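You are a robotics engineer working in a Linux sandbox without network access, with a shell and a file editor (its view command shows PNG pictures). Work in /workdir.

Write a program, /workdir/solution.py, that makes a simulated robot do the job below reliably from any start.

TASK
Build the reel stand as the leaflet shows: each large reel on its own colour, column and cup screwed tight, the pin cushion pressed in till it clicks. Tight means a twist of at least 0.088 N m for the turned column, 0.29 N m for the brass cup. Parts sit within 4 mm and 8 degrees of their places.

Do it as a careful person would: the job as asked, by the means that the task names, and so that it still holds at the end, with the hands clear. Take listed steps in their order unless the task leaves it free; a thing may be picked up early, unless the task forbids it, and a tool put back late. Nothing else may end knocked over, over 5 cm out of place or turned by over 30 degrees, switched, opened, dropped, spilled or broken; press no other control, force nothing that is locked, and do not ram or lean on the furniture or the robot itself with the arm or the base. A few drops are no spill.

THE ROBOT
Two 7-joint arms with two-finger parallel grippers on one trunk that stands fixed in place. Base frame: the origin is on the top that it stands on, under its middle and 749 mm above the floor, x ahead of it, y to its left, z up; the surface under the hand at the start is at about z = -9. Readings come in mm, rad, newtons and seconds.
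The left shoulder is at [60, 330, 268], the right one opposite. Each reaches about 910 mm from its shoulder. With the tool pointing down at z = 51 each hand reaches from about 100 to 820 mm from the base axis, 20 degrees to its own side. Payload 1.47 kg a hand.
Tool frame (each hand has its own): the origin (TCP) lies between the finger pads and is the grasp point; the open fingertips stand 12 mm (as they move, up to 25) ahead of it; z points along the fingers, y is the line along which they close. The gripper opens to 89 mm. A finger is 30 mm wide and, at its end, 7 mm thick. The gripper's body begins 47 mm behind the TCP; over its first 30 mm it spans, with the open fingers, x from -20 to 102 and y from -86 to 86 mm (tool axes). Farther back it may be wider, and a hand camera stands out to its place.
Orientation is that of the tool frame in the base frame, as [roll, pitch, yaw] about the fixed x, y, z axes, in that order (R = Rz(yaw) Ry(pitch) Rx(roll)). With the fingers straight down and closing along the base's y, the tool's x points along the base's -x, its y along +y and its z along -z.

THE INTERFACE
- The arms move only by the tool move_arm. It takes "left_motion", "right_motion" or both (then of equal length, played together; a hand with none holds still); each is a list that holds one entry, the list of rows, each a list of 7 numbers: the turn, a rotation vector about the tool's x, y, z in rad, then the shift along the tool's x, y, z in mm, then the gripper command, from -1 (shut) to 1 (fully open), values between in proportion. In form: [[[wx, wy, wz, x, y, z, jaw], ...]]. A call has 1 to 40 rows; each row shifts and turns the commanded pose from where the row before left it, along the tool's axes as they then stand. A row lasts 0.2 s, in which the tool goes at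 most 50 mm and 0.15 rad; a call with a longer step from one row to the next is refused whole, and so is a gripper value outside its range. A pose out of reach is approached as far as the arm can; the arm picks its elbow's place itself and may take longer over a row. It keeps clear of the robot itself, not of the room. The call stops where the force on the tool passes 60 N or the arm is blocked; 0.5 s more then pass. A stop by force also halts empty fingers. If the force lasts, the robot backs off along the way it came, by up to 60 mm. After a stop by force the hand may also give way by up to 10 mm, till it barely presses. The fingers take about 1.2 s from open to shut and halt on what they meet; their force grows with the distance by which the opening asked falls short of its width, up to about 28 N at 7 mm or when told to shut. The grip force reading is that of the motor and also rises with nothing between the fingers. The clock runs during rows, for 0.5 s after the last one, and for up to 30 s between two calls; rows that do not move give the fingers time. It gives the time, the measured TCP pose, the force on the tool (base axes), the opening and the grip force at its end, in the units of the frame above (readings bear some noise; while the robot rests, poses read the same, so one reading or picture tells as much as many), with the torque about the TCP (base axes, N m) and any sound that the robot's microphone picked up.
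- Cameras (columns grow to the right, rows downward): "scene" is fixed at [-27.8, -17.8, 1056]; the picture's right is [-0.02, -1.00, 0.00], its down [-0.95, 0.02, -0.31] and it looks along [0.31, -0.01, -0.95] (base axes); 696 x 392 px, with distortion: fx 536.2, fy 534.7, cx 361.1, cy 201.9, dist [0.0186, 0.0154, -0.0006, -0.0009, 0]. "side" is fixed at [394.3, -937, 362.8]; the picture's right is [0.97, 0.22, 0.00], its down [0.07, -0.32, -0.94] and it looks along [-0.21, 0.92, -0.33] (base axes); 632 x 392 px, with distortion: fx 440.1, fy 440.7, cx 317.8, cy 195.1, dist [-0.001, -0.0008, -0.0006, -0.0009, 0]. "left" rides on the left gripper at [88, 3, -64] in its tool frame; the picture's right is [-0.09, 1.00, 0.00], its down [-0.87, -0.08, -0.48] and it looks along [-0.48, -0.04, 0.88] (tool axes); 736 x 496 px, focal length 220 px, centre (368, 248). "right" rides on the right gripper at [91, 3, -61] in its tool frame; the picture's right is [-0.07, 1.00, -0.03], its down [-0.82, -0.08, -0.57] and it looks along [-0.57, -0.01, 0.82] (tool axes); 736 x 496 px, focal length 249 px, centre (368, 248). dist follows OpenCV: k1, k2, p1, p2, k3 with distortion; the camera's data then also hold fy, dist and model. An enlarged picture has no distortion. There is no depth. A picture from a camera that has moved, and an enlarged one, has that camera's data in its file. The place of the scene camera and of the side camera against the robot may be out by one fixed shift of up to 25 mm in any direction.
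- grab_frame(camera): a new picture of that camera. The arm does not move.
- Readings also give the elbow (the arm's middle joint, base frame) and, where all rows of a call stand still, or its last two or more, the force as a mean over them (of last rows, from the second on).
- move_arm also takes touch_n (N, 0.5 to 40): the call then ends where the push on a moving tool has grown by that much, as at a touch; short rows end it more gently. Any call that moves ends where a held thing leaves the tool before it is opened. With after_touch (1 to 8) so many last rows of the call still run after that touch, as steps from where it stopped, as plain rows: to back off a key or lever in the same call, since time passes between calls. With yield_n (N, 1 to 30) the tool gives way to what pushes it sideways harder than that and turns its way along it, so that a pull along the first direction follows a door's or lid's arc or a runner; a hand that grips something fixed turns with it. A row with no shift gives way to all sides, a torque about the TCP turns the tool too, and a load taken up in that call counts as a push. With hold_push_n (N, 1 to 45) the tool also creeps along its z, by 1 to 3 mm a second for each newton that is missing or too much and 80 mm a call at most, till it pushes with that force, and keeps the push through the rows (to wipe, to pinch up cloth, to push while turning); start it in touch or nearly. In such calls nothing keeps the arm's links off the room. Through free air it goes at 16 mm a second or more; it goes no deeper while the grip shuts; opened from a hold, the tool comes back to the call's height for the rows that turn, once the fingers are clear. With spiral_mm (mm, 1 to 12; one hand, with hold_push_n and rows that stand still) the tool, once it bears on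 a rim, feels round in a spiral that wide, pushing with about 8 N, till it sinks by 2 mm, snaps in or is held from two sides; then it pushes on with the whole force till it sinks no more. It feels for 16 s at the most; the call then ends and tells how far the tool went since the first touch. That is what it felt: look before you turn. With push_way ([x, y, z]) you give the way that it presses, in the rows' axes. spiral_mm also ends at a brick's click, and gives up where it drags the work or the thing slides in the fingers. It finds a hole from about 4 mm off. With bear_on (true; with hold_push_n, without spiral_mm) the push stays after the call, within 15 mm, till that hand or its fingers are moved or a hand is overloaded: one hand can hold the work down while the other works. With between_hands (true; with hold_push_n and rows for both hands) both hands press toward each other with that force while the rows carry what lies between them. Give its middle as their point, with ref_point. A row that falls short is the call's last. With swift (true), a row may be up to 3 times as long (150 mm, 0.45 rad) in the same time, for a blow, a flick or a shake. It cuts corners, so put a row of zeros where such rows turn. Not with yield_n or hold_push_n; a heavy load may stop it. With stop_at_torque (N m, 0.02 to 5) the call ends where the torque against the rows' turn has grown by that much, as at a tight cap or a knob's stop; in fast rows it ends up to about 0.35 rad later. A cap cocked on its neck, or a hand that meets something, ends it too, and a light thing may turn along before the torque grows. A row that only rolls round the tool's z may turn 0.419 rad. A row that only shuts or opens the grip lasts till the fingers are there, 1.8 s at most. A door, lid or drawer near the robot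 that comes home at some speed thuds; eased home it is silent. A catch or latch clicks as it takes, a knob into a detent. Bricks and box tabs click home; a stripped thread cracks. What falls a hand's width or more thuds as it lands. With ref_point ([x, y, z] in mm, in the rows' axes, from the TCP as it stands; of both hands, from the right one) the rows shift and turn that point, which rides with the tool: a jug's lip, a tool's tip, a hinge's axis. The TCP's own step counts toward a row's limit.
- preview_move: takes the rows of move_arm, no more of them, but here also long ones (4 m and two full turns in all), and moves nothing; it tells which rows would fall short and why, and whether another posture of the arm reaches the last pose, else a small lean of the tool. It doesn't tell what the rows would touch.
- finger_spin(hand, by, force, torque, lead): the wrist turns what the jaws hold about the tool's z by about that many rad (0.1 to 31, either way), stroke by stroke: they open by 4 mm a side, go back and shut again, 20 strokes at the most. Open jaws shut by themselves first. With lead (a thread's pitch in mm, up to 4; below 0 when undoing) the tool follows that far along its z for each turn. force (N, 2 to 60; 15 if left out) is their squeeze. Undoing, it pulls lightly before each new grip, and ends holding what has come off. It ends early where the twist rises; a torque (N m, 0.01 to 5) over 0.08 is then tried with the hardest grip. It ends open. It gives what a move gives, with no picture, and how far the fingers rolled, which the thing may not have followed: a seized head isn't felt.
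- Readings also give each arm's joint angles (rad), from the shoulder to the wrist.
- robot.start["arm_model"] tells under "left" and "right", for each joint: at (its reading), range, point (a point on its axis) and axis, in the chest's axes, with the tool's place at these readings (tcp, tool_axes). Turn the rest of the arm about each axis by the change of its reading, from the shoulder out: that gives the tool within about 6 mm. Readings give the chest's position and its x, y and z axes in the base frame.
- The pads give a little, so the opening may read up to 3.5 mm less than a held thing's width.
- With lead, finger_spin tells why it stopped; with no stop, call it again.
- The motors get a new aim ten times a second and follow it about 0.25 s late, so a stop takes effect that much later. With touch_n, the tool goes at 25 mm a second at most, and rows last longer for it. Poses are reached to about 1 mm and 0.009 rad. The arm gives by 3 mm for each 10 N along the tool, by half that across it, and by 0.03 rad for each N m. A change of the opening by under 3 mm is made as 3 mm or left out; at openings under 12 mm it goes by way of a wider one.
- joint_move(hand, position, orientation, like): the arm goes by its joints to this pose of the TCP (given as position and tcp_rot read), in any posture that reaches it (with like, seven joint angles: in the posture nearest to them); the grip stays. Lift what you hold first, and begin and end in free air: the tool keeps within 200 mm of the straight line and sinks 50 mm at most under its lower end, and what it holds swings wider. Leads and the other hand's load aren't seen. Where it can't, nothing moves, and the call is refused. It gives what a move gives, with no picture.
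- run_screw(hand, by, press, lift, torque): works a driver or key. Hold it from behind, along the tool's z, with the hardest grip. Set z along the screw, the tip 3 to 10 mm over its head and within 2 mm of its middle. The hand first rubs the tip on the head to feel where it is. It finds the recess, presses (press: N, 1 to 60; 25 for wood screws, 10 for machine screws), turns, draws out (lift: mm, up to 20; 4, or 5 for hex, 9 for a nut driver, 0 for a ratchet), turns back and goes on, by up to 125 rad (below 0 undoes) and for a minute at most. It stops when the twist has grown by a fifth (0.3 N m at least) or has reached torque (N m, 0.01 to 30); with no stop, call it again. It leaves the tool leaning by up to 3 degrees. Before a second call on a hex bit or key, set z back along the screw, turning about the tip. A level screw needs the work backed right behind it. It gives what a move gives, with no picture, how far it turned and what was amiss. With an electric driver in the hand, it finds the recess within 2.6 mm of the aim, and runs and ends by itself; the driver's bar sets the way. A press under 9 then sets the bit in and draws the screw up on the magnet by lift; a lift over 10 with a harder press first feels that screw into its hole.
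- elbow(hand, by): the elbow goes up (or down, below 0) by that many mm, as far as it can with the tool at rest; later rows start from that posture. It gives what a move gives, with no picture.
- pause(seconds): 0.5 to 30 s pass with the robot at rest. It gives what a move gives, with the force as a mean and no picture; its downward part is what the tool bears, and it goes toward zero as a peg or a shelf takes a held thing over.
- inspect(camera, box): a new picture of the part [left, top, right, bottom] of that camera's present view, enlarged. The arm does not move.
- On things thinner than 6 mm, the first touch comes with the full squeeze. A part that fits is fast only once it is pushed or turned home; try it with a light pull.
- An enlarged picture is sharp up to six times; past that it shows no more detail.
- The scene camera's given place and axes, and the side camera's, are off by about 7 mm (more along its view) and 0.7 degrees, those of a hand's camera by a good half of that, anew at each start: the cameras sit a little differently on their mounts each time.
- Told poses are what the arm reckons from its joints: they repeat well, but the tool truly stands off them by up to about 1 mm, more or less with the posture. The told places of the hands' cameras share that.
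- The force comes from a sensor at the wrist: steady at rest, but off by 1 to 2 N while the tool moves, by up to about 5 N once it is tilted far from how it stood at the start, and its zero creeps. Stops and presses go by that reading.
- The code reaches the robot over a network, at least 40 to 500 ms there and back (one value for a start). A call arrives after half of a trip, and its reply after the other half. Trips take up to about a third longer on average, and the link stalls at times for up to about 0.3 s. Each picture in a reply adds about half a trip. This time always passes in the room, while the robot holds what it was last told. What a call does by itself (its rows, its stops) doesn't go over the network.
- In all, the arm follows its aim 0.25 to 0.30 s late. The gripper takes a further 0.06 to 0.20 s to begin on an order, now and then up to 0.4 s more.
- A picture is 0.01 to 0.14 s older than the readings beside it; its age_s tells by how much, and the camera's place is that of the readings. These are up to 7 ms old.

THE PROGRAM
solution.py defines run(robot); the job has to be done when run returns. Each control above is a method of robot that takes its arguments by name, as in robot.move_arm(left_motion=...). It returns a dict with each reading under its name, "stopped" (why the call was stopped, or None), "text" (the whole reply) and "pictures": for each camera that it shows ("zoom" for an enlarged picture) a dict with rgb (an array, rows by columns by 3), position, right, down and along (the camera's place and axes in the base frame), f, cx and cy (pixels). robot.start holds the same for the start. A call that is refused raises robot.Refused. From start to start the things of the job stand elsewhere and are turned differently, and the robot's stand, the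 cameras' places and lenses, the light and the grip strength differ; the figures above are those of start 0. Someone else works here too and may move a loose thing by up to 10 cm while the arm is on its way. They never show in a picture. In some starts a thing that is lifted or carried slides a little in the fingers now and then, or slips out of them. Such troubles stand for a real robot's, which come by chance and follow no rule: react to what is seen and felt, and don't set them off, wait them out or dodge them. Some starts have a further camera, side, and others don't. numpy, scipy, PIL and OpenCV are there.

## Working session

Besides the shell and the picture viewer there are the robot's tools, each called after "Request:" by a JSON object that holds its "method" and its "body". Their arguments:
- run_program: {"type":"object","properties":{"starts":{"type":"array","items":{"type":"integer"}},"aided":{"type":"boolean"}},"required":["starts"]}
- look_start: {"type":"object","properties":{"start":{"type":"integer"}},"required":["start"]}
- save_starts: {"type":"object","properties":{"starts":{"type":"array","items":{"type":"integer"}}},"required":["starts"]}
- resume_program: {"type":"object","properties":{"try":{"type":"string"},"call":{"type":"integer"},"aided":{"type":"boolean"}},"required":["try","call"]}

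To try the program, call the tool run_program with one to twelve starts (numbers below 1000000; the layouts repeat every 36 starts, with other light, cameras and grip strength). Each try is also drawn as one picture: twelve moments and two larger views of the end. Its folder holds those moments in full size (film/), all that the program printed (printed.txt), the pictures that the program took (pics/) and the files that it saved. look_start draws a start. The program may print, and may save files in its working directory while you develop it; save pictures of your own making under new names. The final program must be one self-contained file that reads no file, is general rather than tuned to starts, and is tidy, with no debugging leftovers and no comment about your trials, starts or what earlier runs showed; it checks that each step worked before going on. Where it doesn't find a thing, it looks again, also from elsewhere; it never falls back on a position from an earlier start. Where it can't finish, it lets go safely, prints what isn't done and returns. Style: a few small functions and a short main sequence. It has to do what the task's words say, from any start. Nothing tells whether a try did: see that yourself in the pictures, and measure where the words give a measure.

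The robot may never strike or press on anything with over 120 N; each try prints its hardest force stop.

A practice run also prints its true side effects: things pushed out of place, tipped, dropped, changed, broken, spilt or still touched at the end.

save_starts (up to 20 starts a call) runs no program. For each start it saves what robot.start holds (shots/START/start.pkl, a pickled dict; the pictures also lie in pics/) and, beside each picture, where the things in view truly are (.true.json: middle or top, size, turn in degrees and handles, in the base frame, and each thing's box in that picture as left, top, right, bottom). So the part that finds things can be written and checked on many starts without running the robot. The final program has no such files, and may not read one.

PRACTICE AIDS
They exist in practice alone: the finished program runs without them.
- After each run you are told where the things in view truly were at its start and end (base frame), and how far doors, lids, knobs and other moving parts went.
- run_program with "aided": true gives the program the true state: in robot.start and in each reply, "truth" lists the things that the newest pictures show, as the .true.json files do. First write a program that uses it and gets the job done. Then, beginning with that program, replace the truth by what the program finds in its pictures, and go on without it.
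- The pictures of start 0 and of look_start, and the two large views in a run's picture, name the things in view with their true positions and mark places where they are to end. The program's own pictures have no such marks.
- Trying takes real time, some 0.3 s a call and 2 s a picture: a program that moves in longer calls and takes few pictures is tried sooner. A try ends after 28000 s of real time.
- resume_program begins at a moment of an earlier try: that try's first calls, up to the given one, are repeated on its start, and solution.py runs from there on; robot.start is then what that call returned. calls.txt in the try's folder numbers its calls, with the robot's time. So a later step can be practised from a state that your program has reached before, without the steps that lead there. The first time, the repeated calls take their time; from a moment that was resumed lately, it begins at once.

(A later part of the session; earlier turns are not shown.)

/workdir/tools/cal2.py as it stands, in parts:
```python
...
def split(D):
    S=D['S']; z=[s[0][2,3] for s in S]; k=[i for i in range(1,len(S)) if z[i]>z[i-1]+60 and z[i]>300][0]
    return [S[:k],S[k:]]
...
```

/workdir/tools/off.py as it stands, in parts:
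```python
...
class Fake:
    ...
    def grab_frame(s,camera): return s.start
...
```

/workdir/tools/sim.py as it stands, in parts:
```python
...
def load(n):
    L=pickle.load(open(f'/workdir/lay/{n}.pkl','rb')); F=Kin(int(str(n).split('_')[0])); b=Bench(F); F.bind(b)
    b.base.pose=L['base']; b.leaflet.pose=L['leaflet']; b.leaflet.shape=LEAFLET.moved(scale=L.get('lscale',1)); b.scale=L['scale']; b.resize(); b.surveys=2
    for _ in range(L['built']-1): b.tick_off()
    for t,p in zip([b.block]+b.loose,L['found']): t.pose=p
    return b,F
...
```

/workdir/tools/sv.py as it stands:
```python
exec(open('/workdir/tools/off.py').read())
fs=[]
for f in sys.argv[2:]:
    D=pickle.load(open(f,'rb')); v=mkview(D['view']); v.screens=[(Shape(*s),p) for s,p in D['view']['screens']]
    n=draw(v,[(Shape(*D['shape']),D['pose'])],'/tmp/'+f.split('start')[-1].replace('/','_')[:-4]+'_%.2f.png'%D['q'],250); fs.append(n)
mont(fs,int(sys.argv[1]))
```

Request:
{"method": "run_program", "body": {"starts": [248,213,250,252,253,254,255,257], "aided": true}}

```text
start 248: the program ran to its end; ended at 1901 s after 1157 calls; force stops 0; side effects: rs silk0 on the floor; rs silk1 on the floor; rs silk2 on the floor; picture: runs/040_start248/film.png
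truly, at the start (base frame, mm): reel stand base middle [279.0, 170.0, 20.0], turned -7.0 degrees; large red reel middle [486.0, 315.0, 15.0], turned 3.0 degrees; large yellow reel middle [420.0, 149.0, 15.0], turned -117.0 degrees; large green reel middle [426.0, 295.0, 15.0], turned 15.0 degrees; large blue reel middle [398.0, 75.0, 15.0], turned 5.0 degrees; large pink reel middle [481.0, 69.0, 15.0], turned -82.0 degrees; upper tier middle [197.0, -52.0, 7.0], turned 85.0 degrees; brass pin middle [385.0, -38.0, 20.0], turned 39.0 degrees; small white reel middle [192.0, -202.0, 8.0], turned 166.0 degrees; brass pin middle [374.0, -72.0, 20.0], turned -22.0 degrees; small white reel middle [369.0, 310.0, 8.0], turned 109.0 degrees; brass pin middle [363.0, -106.0, 20.0], turned -141.0 degrees; small white reel middle [304.0, -182.0, 8.0], turned -131.0 degrees; brass pin middle [352.0, -140.0, 20.0], turned 16.0 degrees; small white reel middle [459.0, -43.0, 8.0], turned 119.0 degrees; turned column middle [273.0, 339.0, 8.0], turned 180.0 degrees
truly, at the end (base frame, mm): reel stand base middle [241.0, 74.0, 74.0], turned -47.0 degrees; large red reel middle [252.0, 68.0, 14.0], turned -7.0 degrees; large yellow reel middle [260.0, 10.0, 54.0], turned 104.0 degrees; large green reel middle [223.0, 22.0, 110.0], turned -80.0 degrees; large blue reel middle [178.0, 71.0, 96.0], turned -48.0 degrees; large pink reel middle [184.0, 89.0, 31.0], turned -69.0 degrees; upper tier middle [190.0, 21.0, 51.0], turned 132.0 degrees; brass pin middle [22.0, -183.0, -3.0], turned 166.0 degrees; small white reel middle [-569.0, -112.0, -735.0], turned -158.0 degrees; brass pin middle [25.0, -253.0, -3.0], turned 100.0 degrees; small white reel middle [-3.0, 165.0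, -732.0], turned 132.0 degrees; brass pin middle [105.0, -1253.0, -4.0], turned 106.0 degrees; small white reel middle [-2569.0, -1711.0, -735.0], turned 36.0 degrees; brass pin middle [-1.0, -211.0, -3.0], turned -34.0 degrees; small white reel middle [139.0, -177.0, 5.0], turned -81.0 degrees; turned column middle [211.0, 42.0, 61.0], turned 125.0 degrees
large reel: dropped for practice
small reel: dropped for practice
cushion: dropped for practice
cushion: the cup is not where it was seen
cushion: the stand is not to be seen
cushion: the stand is not to be seen
cushion: the stand is not to be seen
cushion: the stand is not to be seen
cushion: the stand is not to be seen
Stopped, as the cushion could not be fitted. Not done: cushion.

start 213: the program ran to its end; ended at 1196 s after 707 calls; force stops 0; side effects: none; picture: runs/040_start213/film.png
truly, at the start (base frame, mm): reel stand base middle [271.0, -73.0, 25.0], turned -101.0 degrees; large red reel middle [337.0, 144.0, 20.0], turned 91.0 degrees; large yellow reel middle [325.0, 241.0, 20.0], turned 102.0 degrees; large green reel middle [274.0, -381.0, 20.0], turned -21.0 degrees; large blue reel middle [432.0, -141.0, 20.0], turned -26.0 degrees; large pink reel middle [219.0, 174.0, 20.0], turned 120.0 degrees; upper tier middle [213.0, -256.0, 12.0], turned 70.0 degrees; brass pin middle [423.0, -246.0, 25.0], turned 69.0 degrees; small white reel middle [482.0, -200.0, 13.0], turned -73.0 degrees; brass pin middle [418.0, -281.0, 25.0], turned -135.0 degrees; small white reel middle [151.0, 94.0, 13.0], turned 127.0 degrees; brass pin middle [413.0, -316.0, 25.0], turned -145.0 degrees; small white reel middle [53.0, 226.0, 13.0], turned -162.0 degrees; brass pin middle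 [408.0, -351.0, 25.0], turned -53.0 degrees; small white reel middle [174.0, -463.0, 13.0], turned -3.0 degrees; turned column middle [428.0, -10.0, 13.0], turned 178.0 degrees
truly, at the end (base frame, mm): reel stand base middle [271.0, -73.0, 25.0], turned -101.0 degrees; large red reel middle [213.0, -63.0, 38.0], turned 108.0 degrees; large yellow reel middle [243.0, -125.0, 38.0], turned -12.0 degrees; large green reel middle [311.0, -116.0, 38.0], turned -80.0 degrees; large blue reel middle [325.0, -48.0, 38.0], turned 49.0 degrees; large pink reel middle [264.0, -15.0, 38.0], turned 50.0 degrees; upper tier middle [359.0, -192.0, 28.0], turned 97.0 degrees; brass pin middle [423.0, -246.0, 25.0], turned 69.0 degrees; small white reel middle [482.0, -200.0, 13.0], turned -73.0 degrees; brass pin middle [418.0, -281.0, 25.0], turned -135.0 degrees; small white reel middle [151.0, 94.0, 13.0], turned 127.0 degrees; brass pin middle [413.0, -316.0, 25.0], turned -145.0 degrees; small white reel middle [53.0, 226.0, 13.0], turned -162.0 degrees; brass pin middle [408.0, -351.0, 25.0], turned -53.0 degrees; small white reel middle [174.0, -463.0, 13.0], turned -3.0 degrees; turned column middle [271.0, -73.0, 70.0], turned 155.0 degrees
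large reel: dropped for practice
tier: dropped for practice
tier: the tier is not to be seen
tier: the tier is not where it was seen
tier: the tier is not where it was seen
tier: the tier is not to be seen
tier: the tier is not to be seen
tier: the tier is not to be seen
Stopped, as the tier could not be fitted. Not done: tier, cup, pin, pin, pin, pin, small reel, small reel, small reel, small reel, cushion.

start 250: the program ran to its end; ended at 2153 s after 1050 calls; force stops 0; side effects: none; picture: runs/040_start250/film.png
truly, at the start (base frame, mm): reel stand base middle [320.0, 165.0, 28.0], turned -92.0 degrees; large red reel middle [153.0, 96.0, 23.0], turned -139.0 degrees; large yellow reel middle [475.0, 102.0, 23.0], turned 155.0 degrees; large green reel middle [344.0, 414.0, 23.0], turned 134.0 degrees; large blue reel middle [524.0, -229.0, 23.0], turned -135.0 degrees; large pink reel middle [257.0, 421.0, 23.0], turned -31.0 degrees; upper tier middle [168.0, -27.0, 14.0], turned -35.0 degrees; brass pin middle [386.0, -15.0, 28.0], turned -143.0 degrees; small white reel middle [328.0, -208.0, 15.0], turned 101.0 degrees; brass pin middle [381.0, -52.0, 28.0], turned -121.0 degrees; small white reel middle [366.0, 325.0, 15.0], turned 104.0 degrees; brass pin middle [376.0, -90.0, 28.0], turned 27.0 degrees; small white reel middle [164.0, -218.0, 15.0], turned 39.0 degrees; brass pin middle [371.0, -127.0, 28.0], turned 46.0 degrees; small white reel middle [518.0, 394.0, 15.0], turned -168.0 degrees; turned column middle [470.0, 198.0, 15.0], turned -30.0 degrees
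truly, at the end (base frame, mm): reel stand base middle [321.0, 165.0, 28.0], turned -92.0 degrees; large red reel middle [257.0, 167.0, 42.0], turned 83.0 degrees; large yellow reel middle [299.0, 107.0, 42.0], turned 151.0 degrees; large green reel middle [370.0, 126.0, 42.0], turned 154.0 degrees; large blue reel middle [373.0, 201.0, 42.0], turned -100.0 degrees; large pink reel middle [302.0, 226.0, 42.0], turned 93.0 degrees; upper tier middle [321.0, 165.0, 109.0], turned -3.0 degrees; brass pin middle [275.0, 167.0, 121.0], turned -98.0 degrees; small white reel middle [328.0, -208.0, 15.0], turned 101.0 degrees; brass pin middle [319.0, 119.0, 121.0], turned -148.0 degrees; small white reel middle [366.0, 325.0, 15.0], turned 104.0 degrees; brass pin middle [378.0, 80.0, 23.0], turned 3.0 degrees; small white reel middle [164.0, -218.0, 15.0], turned 39.0 degrees; brass pin middle [367.0, 163.0, 121.0], turned 91.0 degrees; small white reel middle [518.0, 394.0, 15.0], turned -168.0 degrees; turned column middle [321.0, 165.0, 77.0], turned -23.0 degrees
large reel: dropped for practice
large reel: the fingers did not get hold
pin: dropped for practice
pin: no hand can get at the pin
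pin: no hand can get at the pin
pin: the pin is not where it was seen
pin: the pin is not where it was seen
pin: the pin is not where it was seen
pin: the fingers were held up on their way
pin: the pin is not to be seen
Stopped, as the pin could not be fitted. Not done: pin, small reel, small reel, small reel, small reel, cushion.

start 252: the program ran to its end; ended at 2405 s after 1418 calls; force stops 2, the hardest at 177 N; side effects: none; picture: runs/040_start252/film.png
truly, at the start (base frame, mm): reel stand base middle [267.0, 66.0, 20.0], turned -102.0 degrees; large red reel middle [193.0, -293.0, 15.0], turned 153.0 degrees; large yellow reel middle [274.0, 371.0, 15.0], turned -127.0 degrees; large green reel middle [458.0, -32.0, 15.0], turned 118.0 degrees; large blue reel middle [489.0, 334.0, 15.0], turned -112.0 degrees; large pink reel middle [503.0, 236.0, 15.0], turned 177.0 degrees; upper tier middle [201.0, -156.0, 6.0], turned -28.0 degrees; brass pin middle [367.0, 344.0, 20.0], turned -17.0 degrees; small white reel middle [387.0, -348.0, 7.0], turned 5.0 degrees; brass pin middle [348.0, 311.0, 20.0], turned -24.0 degrees; small white reel middle [452.0, 103.0, 7.0], turned 27.0 degrees; brass pin middle [328.0, 278.0, 20.0], turned -147.0 degrees; small white reel middle [261.0, -395.0, 7.0], turned -173.0 degrees; brass pin middle [308.0, 245.0, 20.0], turned -73.0 degrees; small white reel middle [455.0, 18.0, 7.0], turned -172.0 degrees; turned column middle [404.0, -227.0, 7.0], turned -83.0 degrees
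truly, at the end (base frame, mm): reel stand base middle [273.0, 64.0, 20.0], turned -103.0 degrees; large red reel middle [211.0, 79.0, 34.0], turned 150.0 degrees; large yellow reel middle [241.0, 9.0, 34.0], turned 178.0 degrees; large green reel middle [316.0, 16.0, 34.0], turned -85.0 degrees; large blue reel middle [333.0, 89.0, 34.0], turned -86.0 degrees; upper tier middle [274.0, 64.0, 102.0], turned -13.0 degrees; brass pin middle [319.0, 53.0, 114.0], turned -36.0 degrees; small white reel middle [387.0, -348.0, 7.0], turned 5.0 degrees; brass pin middle [263.0, 18.0, 114.0], turned -138.0 degrees; small white reel middle [452.0, 103.0, 7.0], turned 27.0 degrees; brass pin middle [287.0, 185.0, -5.0], turned 44.0 degrees; small white reel middle [261.0, -395.0, 7.0], turned -173.0 degrees; brass pin middle [228.0, 74.0, 114.0], turned -89.0 degrees; small white reel middle [455.0, 18.0, 7.0], turned -172.0 degrees; turned column middle [273.0, 64.0, 69.0], turned -89.0 degrees; brass cup middle [273.0, 64.0, 133.0], turned -162.0 degrees
column: stopped (right hand): the held thing left the tool; the commanded pose is now the measured one
large reel: dropped for practice
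large reel: the fingers did not get hold
large reel: stopped in row 2 (left hand): the held thing left the tool; the commanded pose is now the measured one
cup: dropped for practice
pin: dropped for practice
pin: the pin is not where it was seen
pin: the pin is not where it was seen
pin: stopped (right hand): the force on the tool passed its limit at 129 N (the readings are from after the stop); the commanded pose is now the measured one
pin: stopped (right hand): the force on the tool passed its limit at 177 N (the readings are from after the stop); the commanded pose is now the measured one
pin: the pin is not where it was seen
pin: the pin is not where it was seen
pin: the pin is not where it was seen
pin: the pin is not where it was seen
pin: the pin is not to be seen
Stopped, as the pin could not be fitted. Not done: pin, small reel, small reel, small reel, small reel, cushion.

start 253: the program ran to its end; ended at 1455 s after 862 calls; force stops 0; side effects: none; picture: runs/040_start253/film.png
truly, at the start (base frame, mm): reel stand base middle [262.0, 64.0, 26.0], turned -85.0 degrees; large red reel middle [309.0, 188.0, 21.0], turned 174.0 degrees; large yellow reel middle [429.0, 146.0, 21.0], turned 77.0 degrees; large green reel middle [214.0, 270.0, 21.0], turned -167.0 degrees; large blue reel middle [234.0, -312.0, 21.0], turned 30.0 degrees; large pink reel middle [415.0, -208.0, 21.0], turned -103.0 degrees; upper tier middle [222.0, -111.0, 13.0], turned 107.0 degrees; brass pin middle [356.0, -130.0, 26.0], turned 123.0 degrees; small white reel middle [300.0, 319.0, 14.0], turned -141.0 degrees; brass pin middle [353.0, -166.0, 26.0], turned 51.0 degrees; small white reel middle [333.0, -312.0, 14.0], turned 2.0 degrees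; brass pin middle [349.0, -202.0, 26.0], turned -52.0 degrees; small white reel middle [132.0, 9.0, 14.0], turned 16.0 degrees; brass pin middle [346.0, -237.0, 26.0], turned -83.0 degrees; small white reel middle [125.0, 208.0, 14.0], turned 73.0 degrees; turned column middle [409.0, 7.0, 14.0], turned 49.0 degrees
truly, at the end (base frame, mm): reel stand base middle [262.0, 63.0, 26.0], turned -85.0 degrees; large red reel middle [203.0, 58.0, 38.0], turned -77.0 degrees; large yellow reel middle [249.0, 5.0, 38.0], turned 66.0 degrees; large green reel middle [313.0, 33.0, 38.0], turned -176.0 degrees; large blue reel middle [307.0, 102.0, 38.0], turned 23.0 degrees; large pink reel middle [238.0, 118.0, 38.0], turned -43.0 degrees; upper tier middle [262.0, 63.0, 102.0], turned 96.0 degrees; brass pin middle [356.0, -130.0, 26.0], turned 123.0 degrees; small white reel middle [300.0, 319.0, 14.0], turned -141.0 degrees; brass pin middle [353.0, -166.0, 26.0], turned 51.0 degrees; small white reel middle [333.0, -312.0, 14.0], turned 2.0 degrees; brass pin middle [349.0, -202.0, 26.0], turned -52.0 degrees; small white reel middle [132.0, 9.0, 14.0], turned 16.0 degrees; brass pin middle [346.0, -237.0, 26.0], turned -83.0 degrees; small white reel middle [125.0, 208.0, 14.0], turned 73.0 degrees; turned column middle [262.0, 63.0, 71.0], turned 57.0 degrees
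large reel: dropped for practice
large reel: no hand can get at the large reel's place
tier: dropped for practice
cup: dropped for practice
cup: stopped (left hand): the arm was blocked (hand on something outside); the commanded pose is now the measured one
cup: stopped (left hand): the arm was blocked (hand on something outside); the commanded pose is now the measured one
cup: stopped (left hand): the arm was blocked (hand on something outside); the commanded pose is now the measured one
cup: no hand can get at the cup
cup: no hand can get at the cup
cup: the cup is not where it was seen
Stopped, as the cup could not be fitted. Not done: cup, pin, pin, pin, pin, small reel, small reel, small reel, small reel, cushion.

start 254: the program ran to its end; ended at 1202 s after 735 calls; force stops 0; side effects: none; picture: runs/040_start254/film.png
truly, at the start (base frame, mm): reel stand base middle [377.0, 119.0, 24.0], turned -167.0 degrees; large red reel middle [232.0, -324.0, 19.0], turned -26.0 degrees; large yellow reel middle [253.0, 253.0, 19.0], turned 17.0 degrees; large green reel middle [215.0, 575.0, 19.0], turned 105.0 degrees; large blue reel middle [382.0, -208.0, 19.0], turned 113.0 degrees; large pink reel middle [199.0, 42.0, 19.0], turned -16.0 degrees; upper tier middle [231.0, -99.0, 12.0], turned -127.0 degrees; brass pin middle [393.0, -22.0, 24.0], turned -32.0 degrees; small white reel middle [335.0, -23.0, 13.0], turned 134.0 degrees; brass pin middle [395.0, -57.0, 24.0], turned -139.0 degrees; small white reel middle [194.0, 161.0, 13.0], turned 140.0 degrees; brass pin middle [397.0, -91.0, 24.0], turned 10.0 degrees; small white reel middle [342.0, -178.0, 13.0], turned -15.0 degrees; brass pin middle [398.0, -126.0, 24.0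], turned -36.0 degrees; small white reel middle [229.0, 427.0, 13.0], turned 141.0 degrees; turned column middle [360.0, 306.0, 13.0], turned -143.0 degrees
truly, at the end (base frame, mm): reel stand base middle [380.0, 120.0, 24.0], turned -168.0 degrees; large red reel middle [369.0, 176.0, 37.0], turned 57.0 degrees; large yellow reel middle [323.0, 126.0, 37.0], turned -40.0 degrees; large green reel middle [357.0, 67.0, 37.0], turned 88.0 degrees; large blue reel middle [423.0, 82.0, 37.0], turned 126.0 degrees; large pink reel middle [431.0, 149.0, 37.0], turned 156.0 degrees; upper tier middle [334.0, -25.0, 27.0], turned -105.0 degrees; brass pin middle [397.0, -22.0, 24.0], turned -32.0 degrees; small white reel middle [364.0, -76.0, 13.0], turned 110.0 degrees; brass pin middle [397.0, -57.0, 24.0], turned -140.0 degrees; small white reel middle [194.0, 161.0, 13.0], turned 140.0 degrees; brass pin middle [398.0, -92.0, 24.0], turned 9.0 degrees; small white reel middle [342.0, -178.0, 13.0], turned -15.0 degrees; brass pin middle [399.0, -126.0, 24.0], turned -37.0 degrees; small white reel middle [229.0, 427.0, 13.0], turned 141.0 degrees; turned column middle [380.0, 120.0, 69.0], turned -167.0 degrees
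column: the fingers were held up on their way
large reel: dropped for practice
tier: dropped for practice
tier: the tier is not where it was seen
tier: the tier is not to be seen
tier: the tier is not to be seen
tier: the tier is not to be seen
tier: the tier is not to be seen
tier: the tier is not to be seen
Stopped, as the tier could not be fitted. Not done: tier, cup, pin, pin, pin, pin, small reel, small reel, small reel, small reel, cushion.

start 255: the program ran to its end; ended at 1665 s after 1120 calls; force stops 0; side effects: none; picture: runs/040_start255/film.png
truly, at the start (base frame, mm): reel stand base middle [309.0, -6.0, 18.0], turned -93.0 degrees; large red reel middle [467.0, -102.0, 13.0], turned 49.0 degrees; large yellow reel middle [150.0, 39.0, 13.0], turned 128.0 degrees; large green reel middle [402.0, -413.0, 13.0], turned -14.0 degrees; large blue reel middle [234.0, 220.0, 13.0], turned -176.0 degrees; large pink reel middle [466.0, 58.0, 13.0], turned -23.0 degrees; upper tier middle [229.0, -303.0, 5.0], turned -4.0 degrees; brass pin middle [280.0, 259.0, 18.0], turned -32.0 degrees; small white reel middle [333.0, -155.0, 6.0], turned -128.0 degrees; brass pin middle [292.0, 293.0, 18.0], turned 141.0 degrees; small white reel middle [265.0, 148.0, 6.0], turned 137.0 degrees; brass pin middle [304.0, 327.0, 18.0], turned 147.0 degrees; small white reel middle [451.0, -44.0, 6.0], turned 27.0 degrees; brass pin middle [316.0, 361.0, 18.0], turned -136.0 degrees; small white reel middle [414.0, -308.0, 6.0], turned -154.0 degrees; turned column middle [406.0, -183.0, 6.0], turned 80.0 degrees
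truly, at the end (base frame, mm): reel stand base middle [313.0, -1.0, 18.0], turned -105.0 degrees; large red reel middle [255.0, 14.0, 31.0], turned 66.0 degrees; large yellow reel middle [281.0, -52.0, 31.0], turned 59.0 degrees; large green reel middle [350.0, -49.0, 31.0], turned -13.0 degrees; large blue reel middle [370.0, 20.0, 31.0], turned 138.0 degrees; large pink reel middle [310.0, 58.0, 31.0], turned -105.0 degrees; upper tier middle [313.0, -2.0, 95.0], turned -11.0 degrees; brass pin middle [270.0, 7.0, 106.0], turned -46.0 degrees; small white reel middle [303.0, -45.0, 111.0], turned -107.0 degrees; small white reel middle [270.0, 8.0, 111.0], turned 167.0 degrees; brass pin middle [356.0, -10.0, 106.0], turned 119.0 degrees; small white reel middle [357.0, -10.0, 111.0], turned 41.0 degrees; brass pin middle [322.0, 42.0, 106.0], turned -78.0 degrees; small white reel middle [322.0, 41.0, 111.0], turned -39.0 degrees; turned column middle [313.0, -1.0, 64.0], turned 25.0 degrees; brass cup middle [313.0, -1.0, 124.0], turned 154.0 degrees
large reel: stopped in row 6 (right hand): the held thing left the tool; the commanded pose is now the measured one
cup: stopped (left hand): the held thing left the tool; the commanded pose is now the measured one
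cup: stopped in row 5 (left hand): the held thing left the tool; the commanded pose is now the measured one
cup: dropped for practice
cushion: dropped for practice
The reel stand is built.

start 257: the program ran to its end; ended at 1836 s after 1217 calls; force stops 0; side effects: none; picture: runs/040_start257/film.png
truly, at the start (base frame, mm): reel stand base middle [284.0, 55.0, 24.0], turned -78.0 degrees; large red reel middle [423.0, -414.0, 19.0], turned -33.0 degrees; large yellow reel middle [370.0, 192.0, 19.0], turned 117.0 degrees; large green reel middle [354.0, 363.0, 19.0], turned 94.0 degrees; large blue reel middle [256.0, 199.0, 19.0], turned 40.0 degrees; large pink reel middle [432.0, 165.0, 19.0], turned -80.0 degrees; upper tier middle [129.0, -184.0, 11.0], turned 77.0 degrees; brass pin middle [333.0, -155.0, 24.0], turned -178.0 degrees; small white reel middle [90.0, 178.0, 12.0], turned 38.0 degrees; brass pin middle [361.0, -178.0, 24.0], turned 72.0 degrees; small white reel middle [285.0, -110.0, 12.0], turned 170.0 degrees; brass pin middle [388.0, -201.0, 24.0], turned 168.0 degrees; small white reel middle [457.0, -353.0, 12.0], turned -176.0 degrees; brass pin middle [416.0, -224.0, 24.0], turned -139.0 degrees; small white reel middle [184.0, -410.0, 12.0], turned -167.0 degrees; turned column middle [332.0, 269.0, 12.0], turned -112.0 degrees
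truly, at the end (base frame, mm): reel stand base middle [283.0, 54.0, 24.0], turned -78.0 degrees; large red reel middle [226.0, 43.0, 37.0], turned -169.0 degrees; large yellow reel middle [277.0, -6.0, 37.0], turned 53.0 degrees; large green reel middle [339.0, 29.0, 37.0], turned 50.0 degrees; large blue reel middle [324.0, 99.0, 37.0], turned 117.0 degrees; large pink reel middle [254.0, 106.0, 37.0], turned -56.0 degrees; upper tier middle [284.0, 55.0, 101.0], turned -169.0 degrees; brass pin middle [241.0, 46.0, 111.0], turned -159.0 degrees; small white reel middle [240.0, 46.0, 116.0], turned -92.0 degrees; brass pin middle [292.0, 12.0, 111.0], turned 143.0 degrees; small white reel middle [292.0, 13.0, 116.0], turned 58.0 degrees; brass pin middle [274.0, 97.0, 112.0], turned -90.0 degrees; small white reel middle [326.0, 64.0, 116.0], turned -150.0 degrees; brass pin middle [326.0, 63.0, 111.0], turned -137.0 degrees; small white reel middle [274.0, 97.0, 116.0], turned 99.0 degrees; turned column middle [283.0, 54.0, 70.0], turned -85.0 degrees
column: the column does not go home
large reel: dropped for practice
tier: dropped for practice
pin: dropped for practice
small reel: dropped for practice
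The reel stand is built.
```

```bash
cd /workdir; W=260 tools/lg 248 'DROP cushion' 22; echo; W=260 tools/lg 252 'DROP pin' 32
```

```text
917 DROP cushion [387.  280.7 187.5]
918     ['heard: thud']
919 FAILED in glide dropped for practice left [279.3 169.1 238.1] [-0. -0. -1.]
919 FAILED in hover dropped for practice q 0.93
919 FAILED in insert dropped for practice q 0.93
925   done clear_hands
956 survey base [279.6 169.  -95.5] block [368 -88   3]; cushi [284 167 148] cpu 250
964   hover the cushion left [279.6 169.  262.6] tilt 0.00 rank 0 cost 3.4 of 2 ()
965 FAILED in locate the cup is not where it was seen q 0.03
965 FAILED in look_at_stand the cup is not where it was seen q 0.03
966     ['heard: thud, thud, thud, thud']
971   done clear_hands
1002 FAILED in survey the stand is not to be seen q 0.14
1009   done clear_hands
1041 FAILED in survey the stand is not to be seen q 0.08
1046   done clear_hands
1076 FAILED in survey the stand is not to be seen q 0.10
1083   done clear_hands
1114 FAILED in survey the stand is not to be seen q 0.21
1121   done clear_hands
1152 FAILED in survey the stand is not to be seen q 0.17
1152 FAILED in add_part the cushion could not be fitted q 0.17

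967 DROP pin [332.  178.6 246.1]
968     ['heard: thud']
969 FAILED in glide dropped for practice left [263.8  19.  208.2] [-0.  0. -1.]
969 FAILED in hover dropped for practice q 0.95
969 FAILED in insert dropped for practice q 0.95
975   done clear_hands
1006 survey base [275.   65.2 166.3] block [339 297   2]; pin [334 283  20]; pin [348 314  20]; pin [368 346  20]; small [454 105   7]; small [456  20   7]; small [ 387 -346    7]; small [ 261 -394    7]; cushi [124 231   7] cpu 402
1013   hover the pin left [333.8 282.8  44.7] tilt 0.00 rank 0 cost 3.5 of 410 (0,)
1014 FAILED in locate the pin is not where it was seen q 0.31
1021   done clear_hands
1051 survey base [274.9  65.1 166.4] block [339 297   2]; pin [314 253  20]; pin [348 314  20]; pin [368 346  20]; small [454 104   7]; small [456  20   7]; small [ 386 -348    7]; small [ 261 -394    7]; cushi [124 231   7] cpu 434
1058   hover the pin left [314.2 253.1  44.7] tilt 0.00 rank 0 cost 3.5 of 401 (0,)
1059 FAILED in locate the pin is not where it was seen q 0.30
1065   done clear_hands
1095 survey base [275.1  64.8 166.8] block [338 297   2]; pin [348 314  20]; pin [369 346  20]; pin [ 537 -619   -5]T89; small [454 105   7]; small [456  20   7]; small [ 388 -348    7]; small [ 261 -394    7]; cushi [123 231   7] cpu 468
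1103   hover the pin left [348.3 313.8  44.7] tilt 0.00 rank 0 cost 3.4 of 390 (0,)
1104    locate pin l q 0.95 at [347.7 313.1  -3.3] moved [-0.6 -0.7] 3.6
1108    took 7.3 of 7.3 off [-0.3  0.1 -0.5]
1113   hover the pin's place left [264.4  19.3 139.3] tilt 0.01 rank 0 cost 1.9 of 12 ()
1114    hold pin TRUE brass pin d [-0.7 -0.6  0.5] tilt 0 x [-0.3 -0.9  0. ]
1115    locate tier l q 0.93 at [274.5  65.2  87.6] moved [-0.6  0.3] -0.2
1118       l p [264.2, 19.6, 151.1] j7 -1.25 F [-2.2, 0.1, -0.2] Tz 0.0 o 7.3 g 27.2   touch
1119       l p [264.1, 19.0, 139.3] j7 -1.237 F [-4.8, 1.7, 9.1] Tz 0.03 o 7.3 g 27.6  
1121    inserted [ 0.4 -0.8 -0. ]
1122    locate tier l q 0.91 at [274.4  65.1  87.6] moved [-0.1 -0. ] 0.5
1124    seated pin q 0.95 [-0.3  0.7  1.   0.1] TRUE brass pin d [-0.9 -1.3 -0.3] tilt 0
1124 PART pin t 1859.9 cpu 474
1127   hover the pin left [368.9 346.1  44.7] tilt 0.00 rank 0 cost 3.7 of 346 (0,)
1128    locate pin l q 0.95 at [367.7 345.8  -3.3] moved [-1.1 -0.3] 0.7
1132    took 7.3 of 7.3 off [-0.4 -0.1  0.6]
1137   hover the pin's place left [319.9  54.8 138.2] tilt 0.00 rank 0 cost 1.7 of 10 ()
1138    hold pin TRUE brass pin d [-0.6 -0.1 -0.1] tilt 0 x [ 0.9 -0.3 -0. ]
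```

View /workdir/runs/040_start248/film.png

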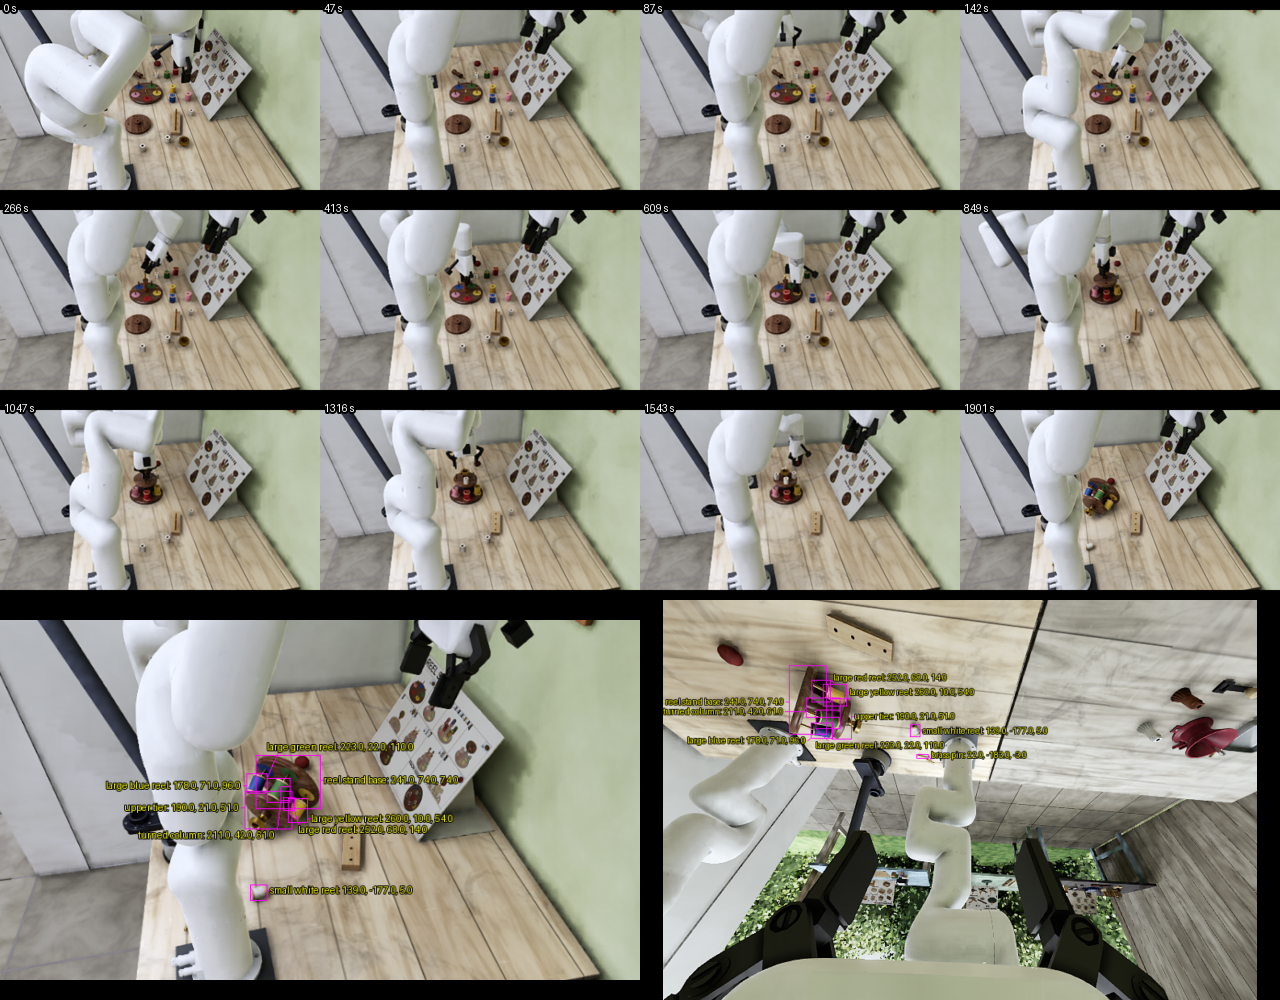

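```bash
cd /workdir && sed -n '953,968p' runs/040_start248/calls.txt | tr '\n' ';'; ls runs/040_start248/film; python3 tools/sv.py 1 runs/040_start248/v0965_locate_bad.pkl; echo;  W=260 tools/lg 252 'PART pin' 32
```

```text
953 1599.7 s inspect;954 1602.1 s joint_move;955 1603.1 s move_arm;956 1603.4 s inspect;957 1635.6 s joint_move;958 1636.6 s joint_move;959 1637.6 s move_arm;960 1638.9 s joint_move;961 1642.1 s joint_move;962 1644.5 s joint_move;963 1645.5 s move_arm;964 1645.8 s preview_move;965 1646.0 s inspect;966 1647.3 s move_arm;967 1648.3 s move_arm;968 1650.3 s move_arm;00_0s.png
01_47s.png
02_87s.png
03_142s.png
04_266s.png
05_413s.png
06_609s.png
07_849s.png
08_1047s.png
09_1316s.png
10_1543s.png
11_1901s.png

1147 PART pin t 1895.7 cpu 479
1151       r p [610.1, -378.6, 219.8] j7 -0.353 F [-4.5, -0.5, 1.0] Tz 0.02 o 88.9 g 0.1   the force on the tool passed its limit 
1151 FAILED in glide stopped (right hand): the force on the tool passed its limit at 129 N (the readings are from after the stop); the commanded pose is now the measured one right [ 556.3 -619.3   86.7] [-0.  0. -1.]
1151 FAILED in hover stopped (right hand): the force on the tool passed its limit at 129 N (the readings are from after the stop); the commanded pose is now the measured one q 0.96
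1158   done clear_hands
1188 survey base [275.   65.2 166.9] block [338 298   2]; pin [ 538 -618   -5]T89; small [454 105   7]; small [456  19   7]; small [ 388 -348    7]; small [ 260 -394    7]; cushi [124 231   7] cpu 503
1188   done make_room
1189       r p [622.2, -368.2, 192.6] j7 -0.436 F [-4.4, -1.2, 2.1] Tz -0.03 o 88.9 g 0.0   the force on the tool passed its limit 
1189 FAILED in glide stopped (right hand): the force on the tool passed its limit at 177 N (the readings are from after the stop); the commanded pose is now the measured one right [ 557.  -618.7   86.7] [-0.  0. -1.]
1189 FAILED in hover stopped (right hand): the force on the tool passed its limit at 177 N (the readings are from after the stop); the commanded pose is now the measured one q 0.16
1196   done clear_hands
1228 survey base [274.8  65.2 166.9] block [339 298   2]; pin [351 317  20]; small [454 104   7]; small [456  19   7]; small [ 386 -349    7]; small [ 260 -394    7]; cushi [123 231   7] cpu 525
1235   hover the pin left [350.9 316.8  44.7] tilt 0.00 rank 0 cost 3.5 of 391 (0,)
1236 FAILED in locate the pin is not where it was seen q 0.20
1243   done clear_hands
1274 survey base [275.   64.7 167.3] block [338 297   2]; pin [333 284  20]; small [453 105   7]; small [456  20   7]; small [ 387 -349    7]; small [ 261 -394    7]; cushi [124 231   7] cpu 554
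1282   hover the pin left [333.2 284.   44.7] tilt 0.00 rank 0 cost 3.5 of 420 (0,)
1283 FAILED in locate the pin is not where it was seen q 0.29
1289   done clear_hands
1319 survey base [275.1  65.1 167. ] block [338 297   2]; pin [314 253  20]; small [454 104   7]; small [457  20   7]; small [ 387 -348    7]; small [ 260 -394    7]; cushi [124 231   7] cpu 586
1327   hover the pin left [314.1 252.9  44.7] tilt 0.00 rank 0 cost 3.5 of 400 (0,)
1328 FAILED in locate the pin is not where it was seen q 0.31
1335   done clear_hands
1366 survey base [274.9  64.9 167.4] block [339 297   2]; pin [352 315  20]; small [453 105   7]; small [457  19   7]; small [ 387 -348    7]; small [ 261 -394    7]; cushi [123 231   7] cpu 613
1366   done make_room
1373   hover the pin left [351.7 315.4  44.7] tilt 0.00 rank 0 cost 3.5 of 390 (0,)
1374 FAILED in locate the pin is not where it was seen q 0.30
1381   done clear_hands
1411 survey base [275.   64.8 167.5] block [338 297   2]; pin None; small [454 105   7]; small [456  20   7]; small [ 388 -348    7]; small [ 261 -394    7]; cushi [124 231   7] cpu 638
1411 FAILED in add_part the pin could not be fitted q 0.15
   x2
1418   done clear_hands
```

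View /tmp/m1.png

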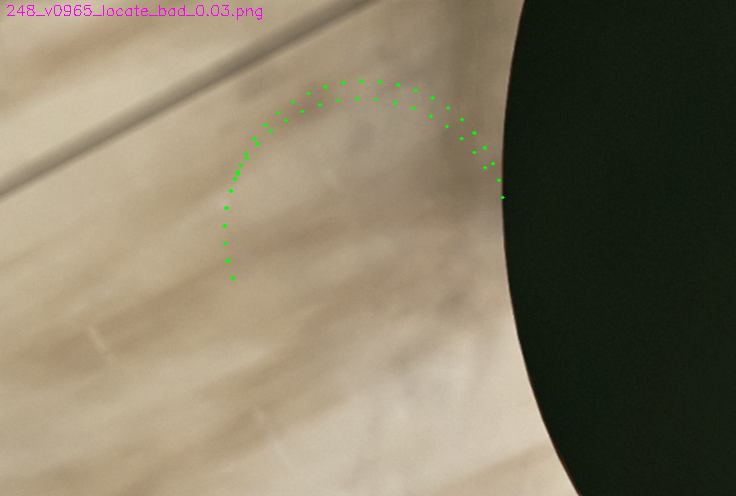

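```bash
cd /workdir && cat > dev/diag.py <<'E'

def run(robot):
    s = robot.start
    print(s['time'], s['left_position'], s['left_joint angles'], s['left_elbow'], s['right_position'])
    for k in range(4):
        r = robot.grab_frame(camera='left')
        print(r.get('time'), [(t['name'][-8:], t['centre'], t['tilt']) for t in r['truth'] if any(w in t['name'] for w in ('base', 'cup', 'cushion', 'tier'))], [l for l in r['text'].split('\n') if 'heard' in l])
        if k: robot.pause(seconds=0.5)
E
tools/mk dev/diag.py; python3 - <<'E'
import pickle,numpy as np
np.set_printoptions(precision=2,suppress=True)
print(pickle.load(open('/workdir/runs/040_start252/sv1.pkl','rb'))['leaflet'])
E
```

```text
1395 /workdir/solution.py
[[  1.05   0.13   0.   527.  ]
 [ -0.13   1.05   0.    10.  ]
 [  0.     0.     1.06  -8.64]
 [  0.     0.     0.     1.  ]]
```

View /workdir/runs/040_start252/film.png

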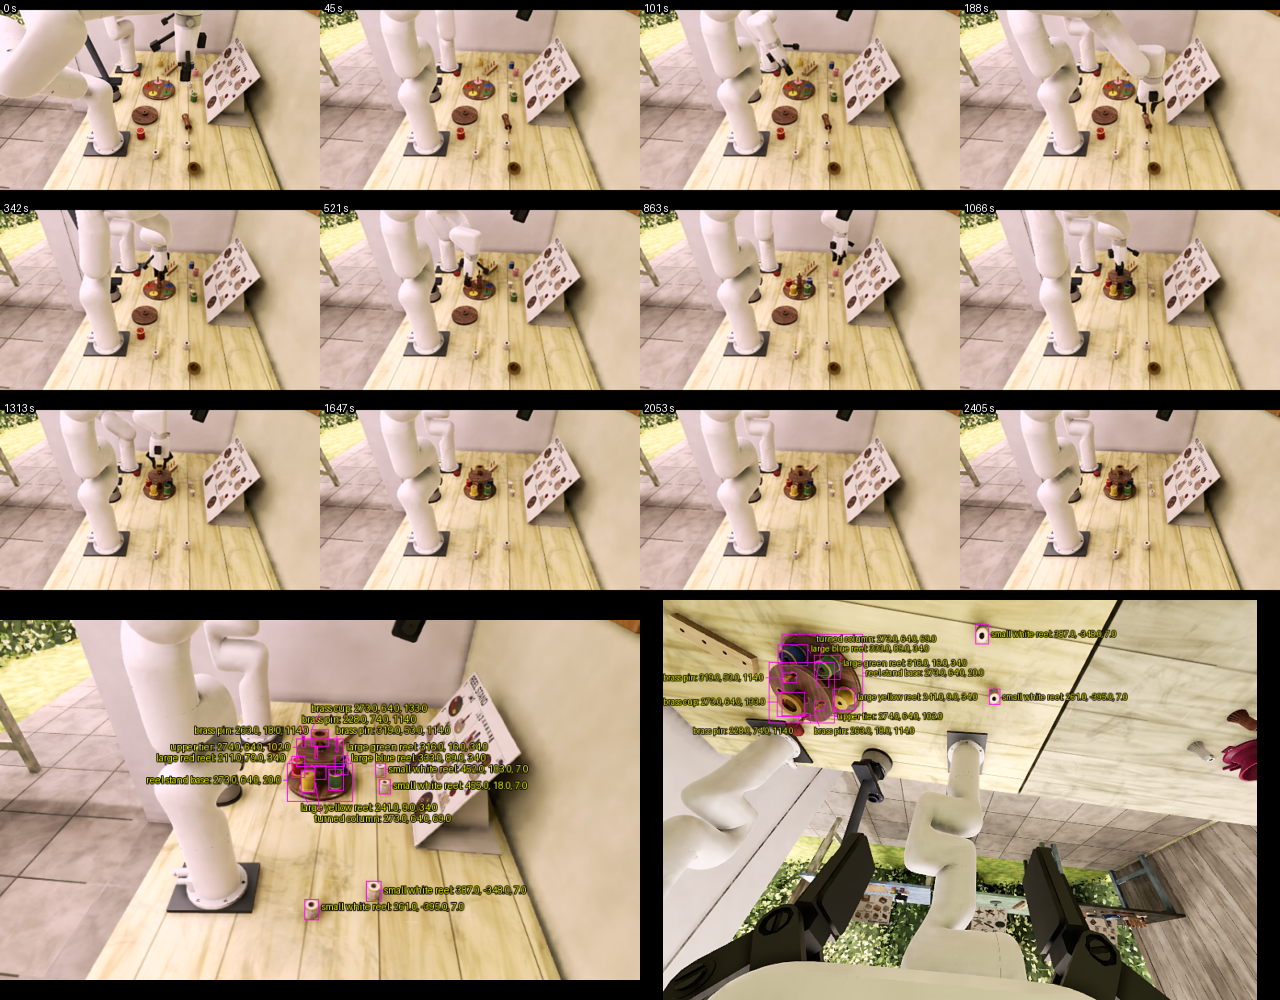

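Request:
{"method": "resume_program", "body": {"try": "040_start248", "call": 962, "aided": true}}

```text
start 248: the program ran to its end; ended at 1650 s after 7 calls; force stops 0; side effects: rs silk0 on the floor; rs silk1 on the floor; rs silk2 on the floor; picture: runs/041_start248/film.png
truly, at the start (base frame, mm): reel stand base middle [279.0, 170.0, 20.0], turned -7.0 degrees; large red reel middle [486.0, 315.0, 15.0], turned 3.0 degrees; large yellow reel middle [420.0, 149.0, 15.0], turned -117.0 degrees; large green reel middle [426.0, 295.0, 15.0], turned 15.0 degrees; large blue reel middle [398.0, 75.0, 15.0], turned 5.0 degrees; large pink reel middle [481.0, 69.0, 15.0], turned -82.0 degrees; upper tier middle [197.0, -52.0, 7.0], turned 85.0 degrees; brass pin middle [385.0, -38.0, 20.0], turned 39.0 degrees; small white reel middle [192.0, -202.0, 8.0], turned 166.0 degrees; brass pin middle [374.0, -72.0, 20.0], turned -22.0 degrees; small white reel middle [369.0, 310.0, 8.0], turned 109.0 degrees; brass pin middle [363.0, -106.0, 20.0], turned -141.0 degrees; small white reel middle [304.0, -182.0, 8.0], turned -131.0 degrees; brass pin middle [352.0, -140.0, 20.0], turned 16.0 degrees; small white reel middle [459.0, -43.0, 8.0], turned 119.0 degrees; turned column middle [273.0, 339.0, 8.0], turned 180.0 degrees
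truly, at the end (base frame, mm): reel stand base middle [241.0, 74.0, 74.0], turned -47.0 degrees; large red reel middle [252.0, 68.0, 14.0], turned -7.0 degrees; large yellow reel middle [260.0, 10.0, 54.0], turned 104.0 degrees; large green reel middle [223.0, 22.0, 110.0], turned -80.0 degrees; large blue reel middle [178.0, 71.0, 96.0], turned -48.0 degrees; large pink reel middle [184.0, 89.0, 31.0], turned -69.0 degrees; upper tier middle [190.0, 21.0, 51.0], turned 132.0 degrees; brass pin middle [22.0, -183.0, -3.0], turned 166.0 degrees; small white reel middle [-569.0, -112.0, -735.0], turned -158.0 degrees; brass pin middle [25.0, -253.0, -3.0], turned 100.0 degrees; small white reel middle [-30.0, 42.0, -735.0], turned 86.0 degrees; brass pin middle [105.0, -1253.0, -4.0], turned 106.0 degrees; small white reel middle [-2565.0, -1713.0, -735.0], turned 33.0 degrees; brass pin middle [-1.0, -211.0, -3.0], turned -34.0 degrees; small white reel middle [141.0, -180.0, 5.0], turned 89.0 degrees; turned column middle [211.0, 42.0, 61.0], turned 125.0 degrees
1644.5 [280.1, 169.5, 332.4] [-0.257, -0.888, 0.538, 2.318, 0.41, 1.632, -0.506] [-126.0, 253.2, 488.1] [380.7, -330.2, 526.5]
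None [('and base', [274.0, 165.0, 20.0], 0), ('per tier', [273.0, 164.0, 96.0], 0)] []
None [('and base', [274.0, 165.0, 20.0], 0), ('per tier', [273.0, 164.0, 96.0], 0)] []
None [('and base', [240.0, 74.0, 74.0], 107), ('per tier', [190.0, 22.0, 51.0], 107)] []
None [('and base', [241.0, 74.0, 74.0], 106), ('per tier', [190.0, 21.0, 51.0], 106)] []
```

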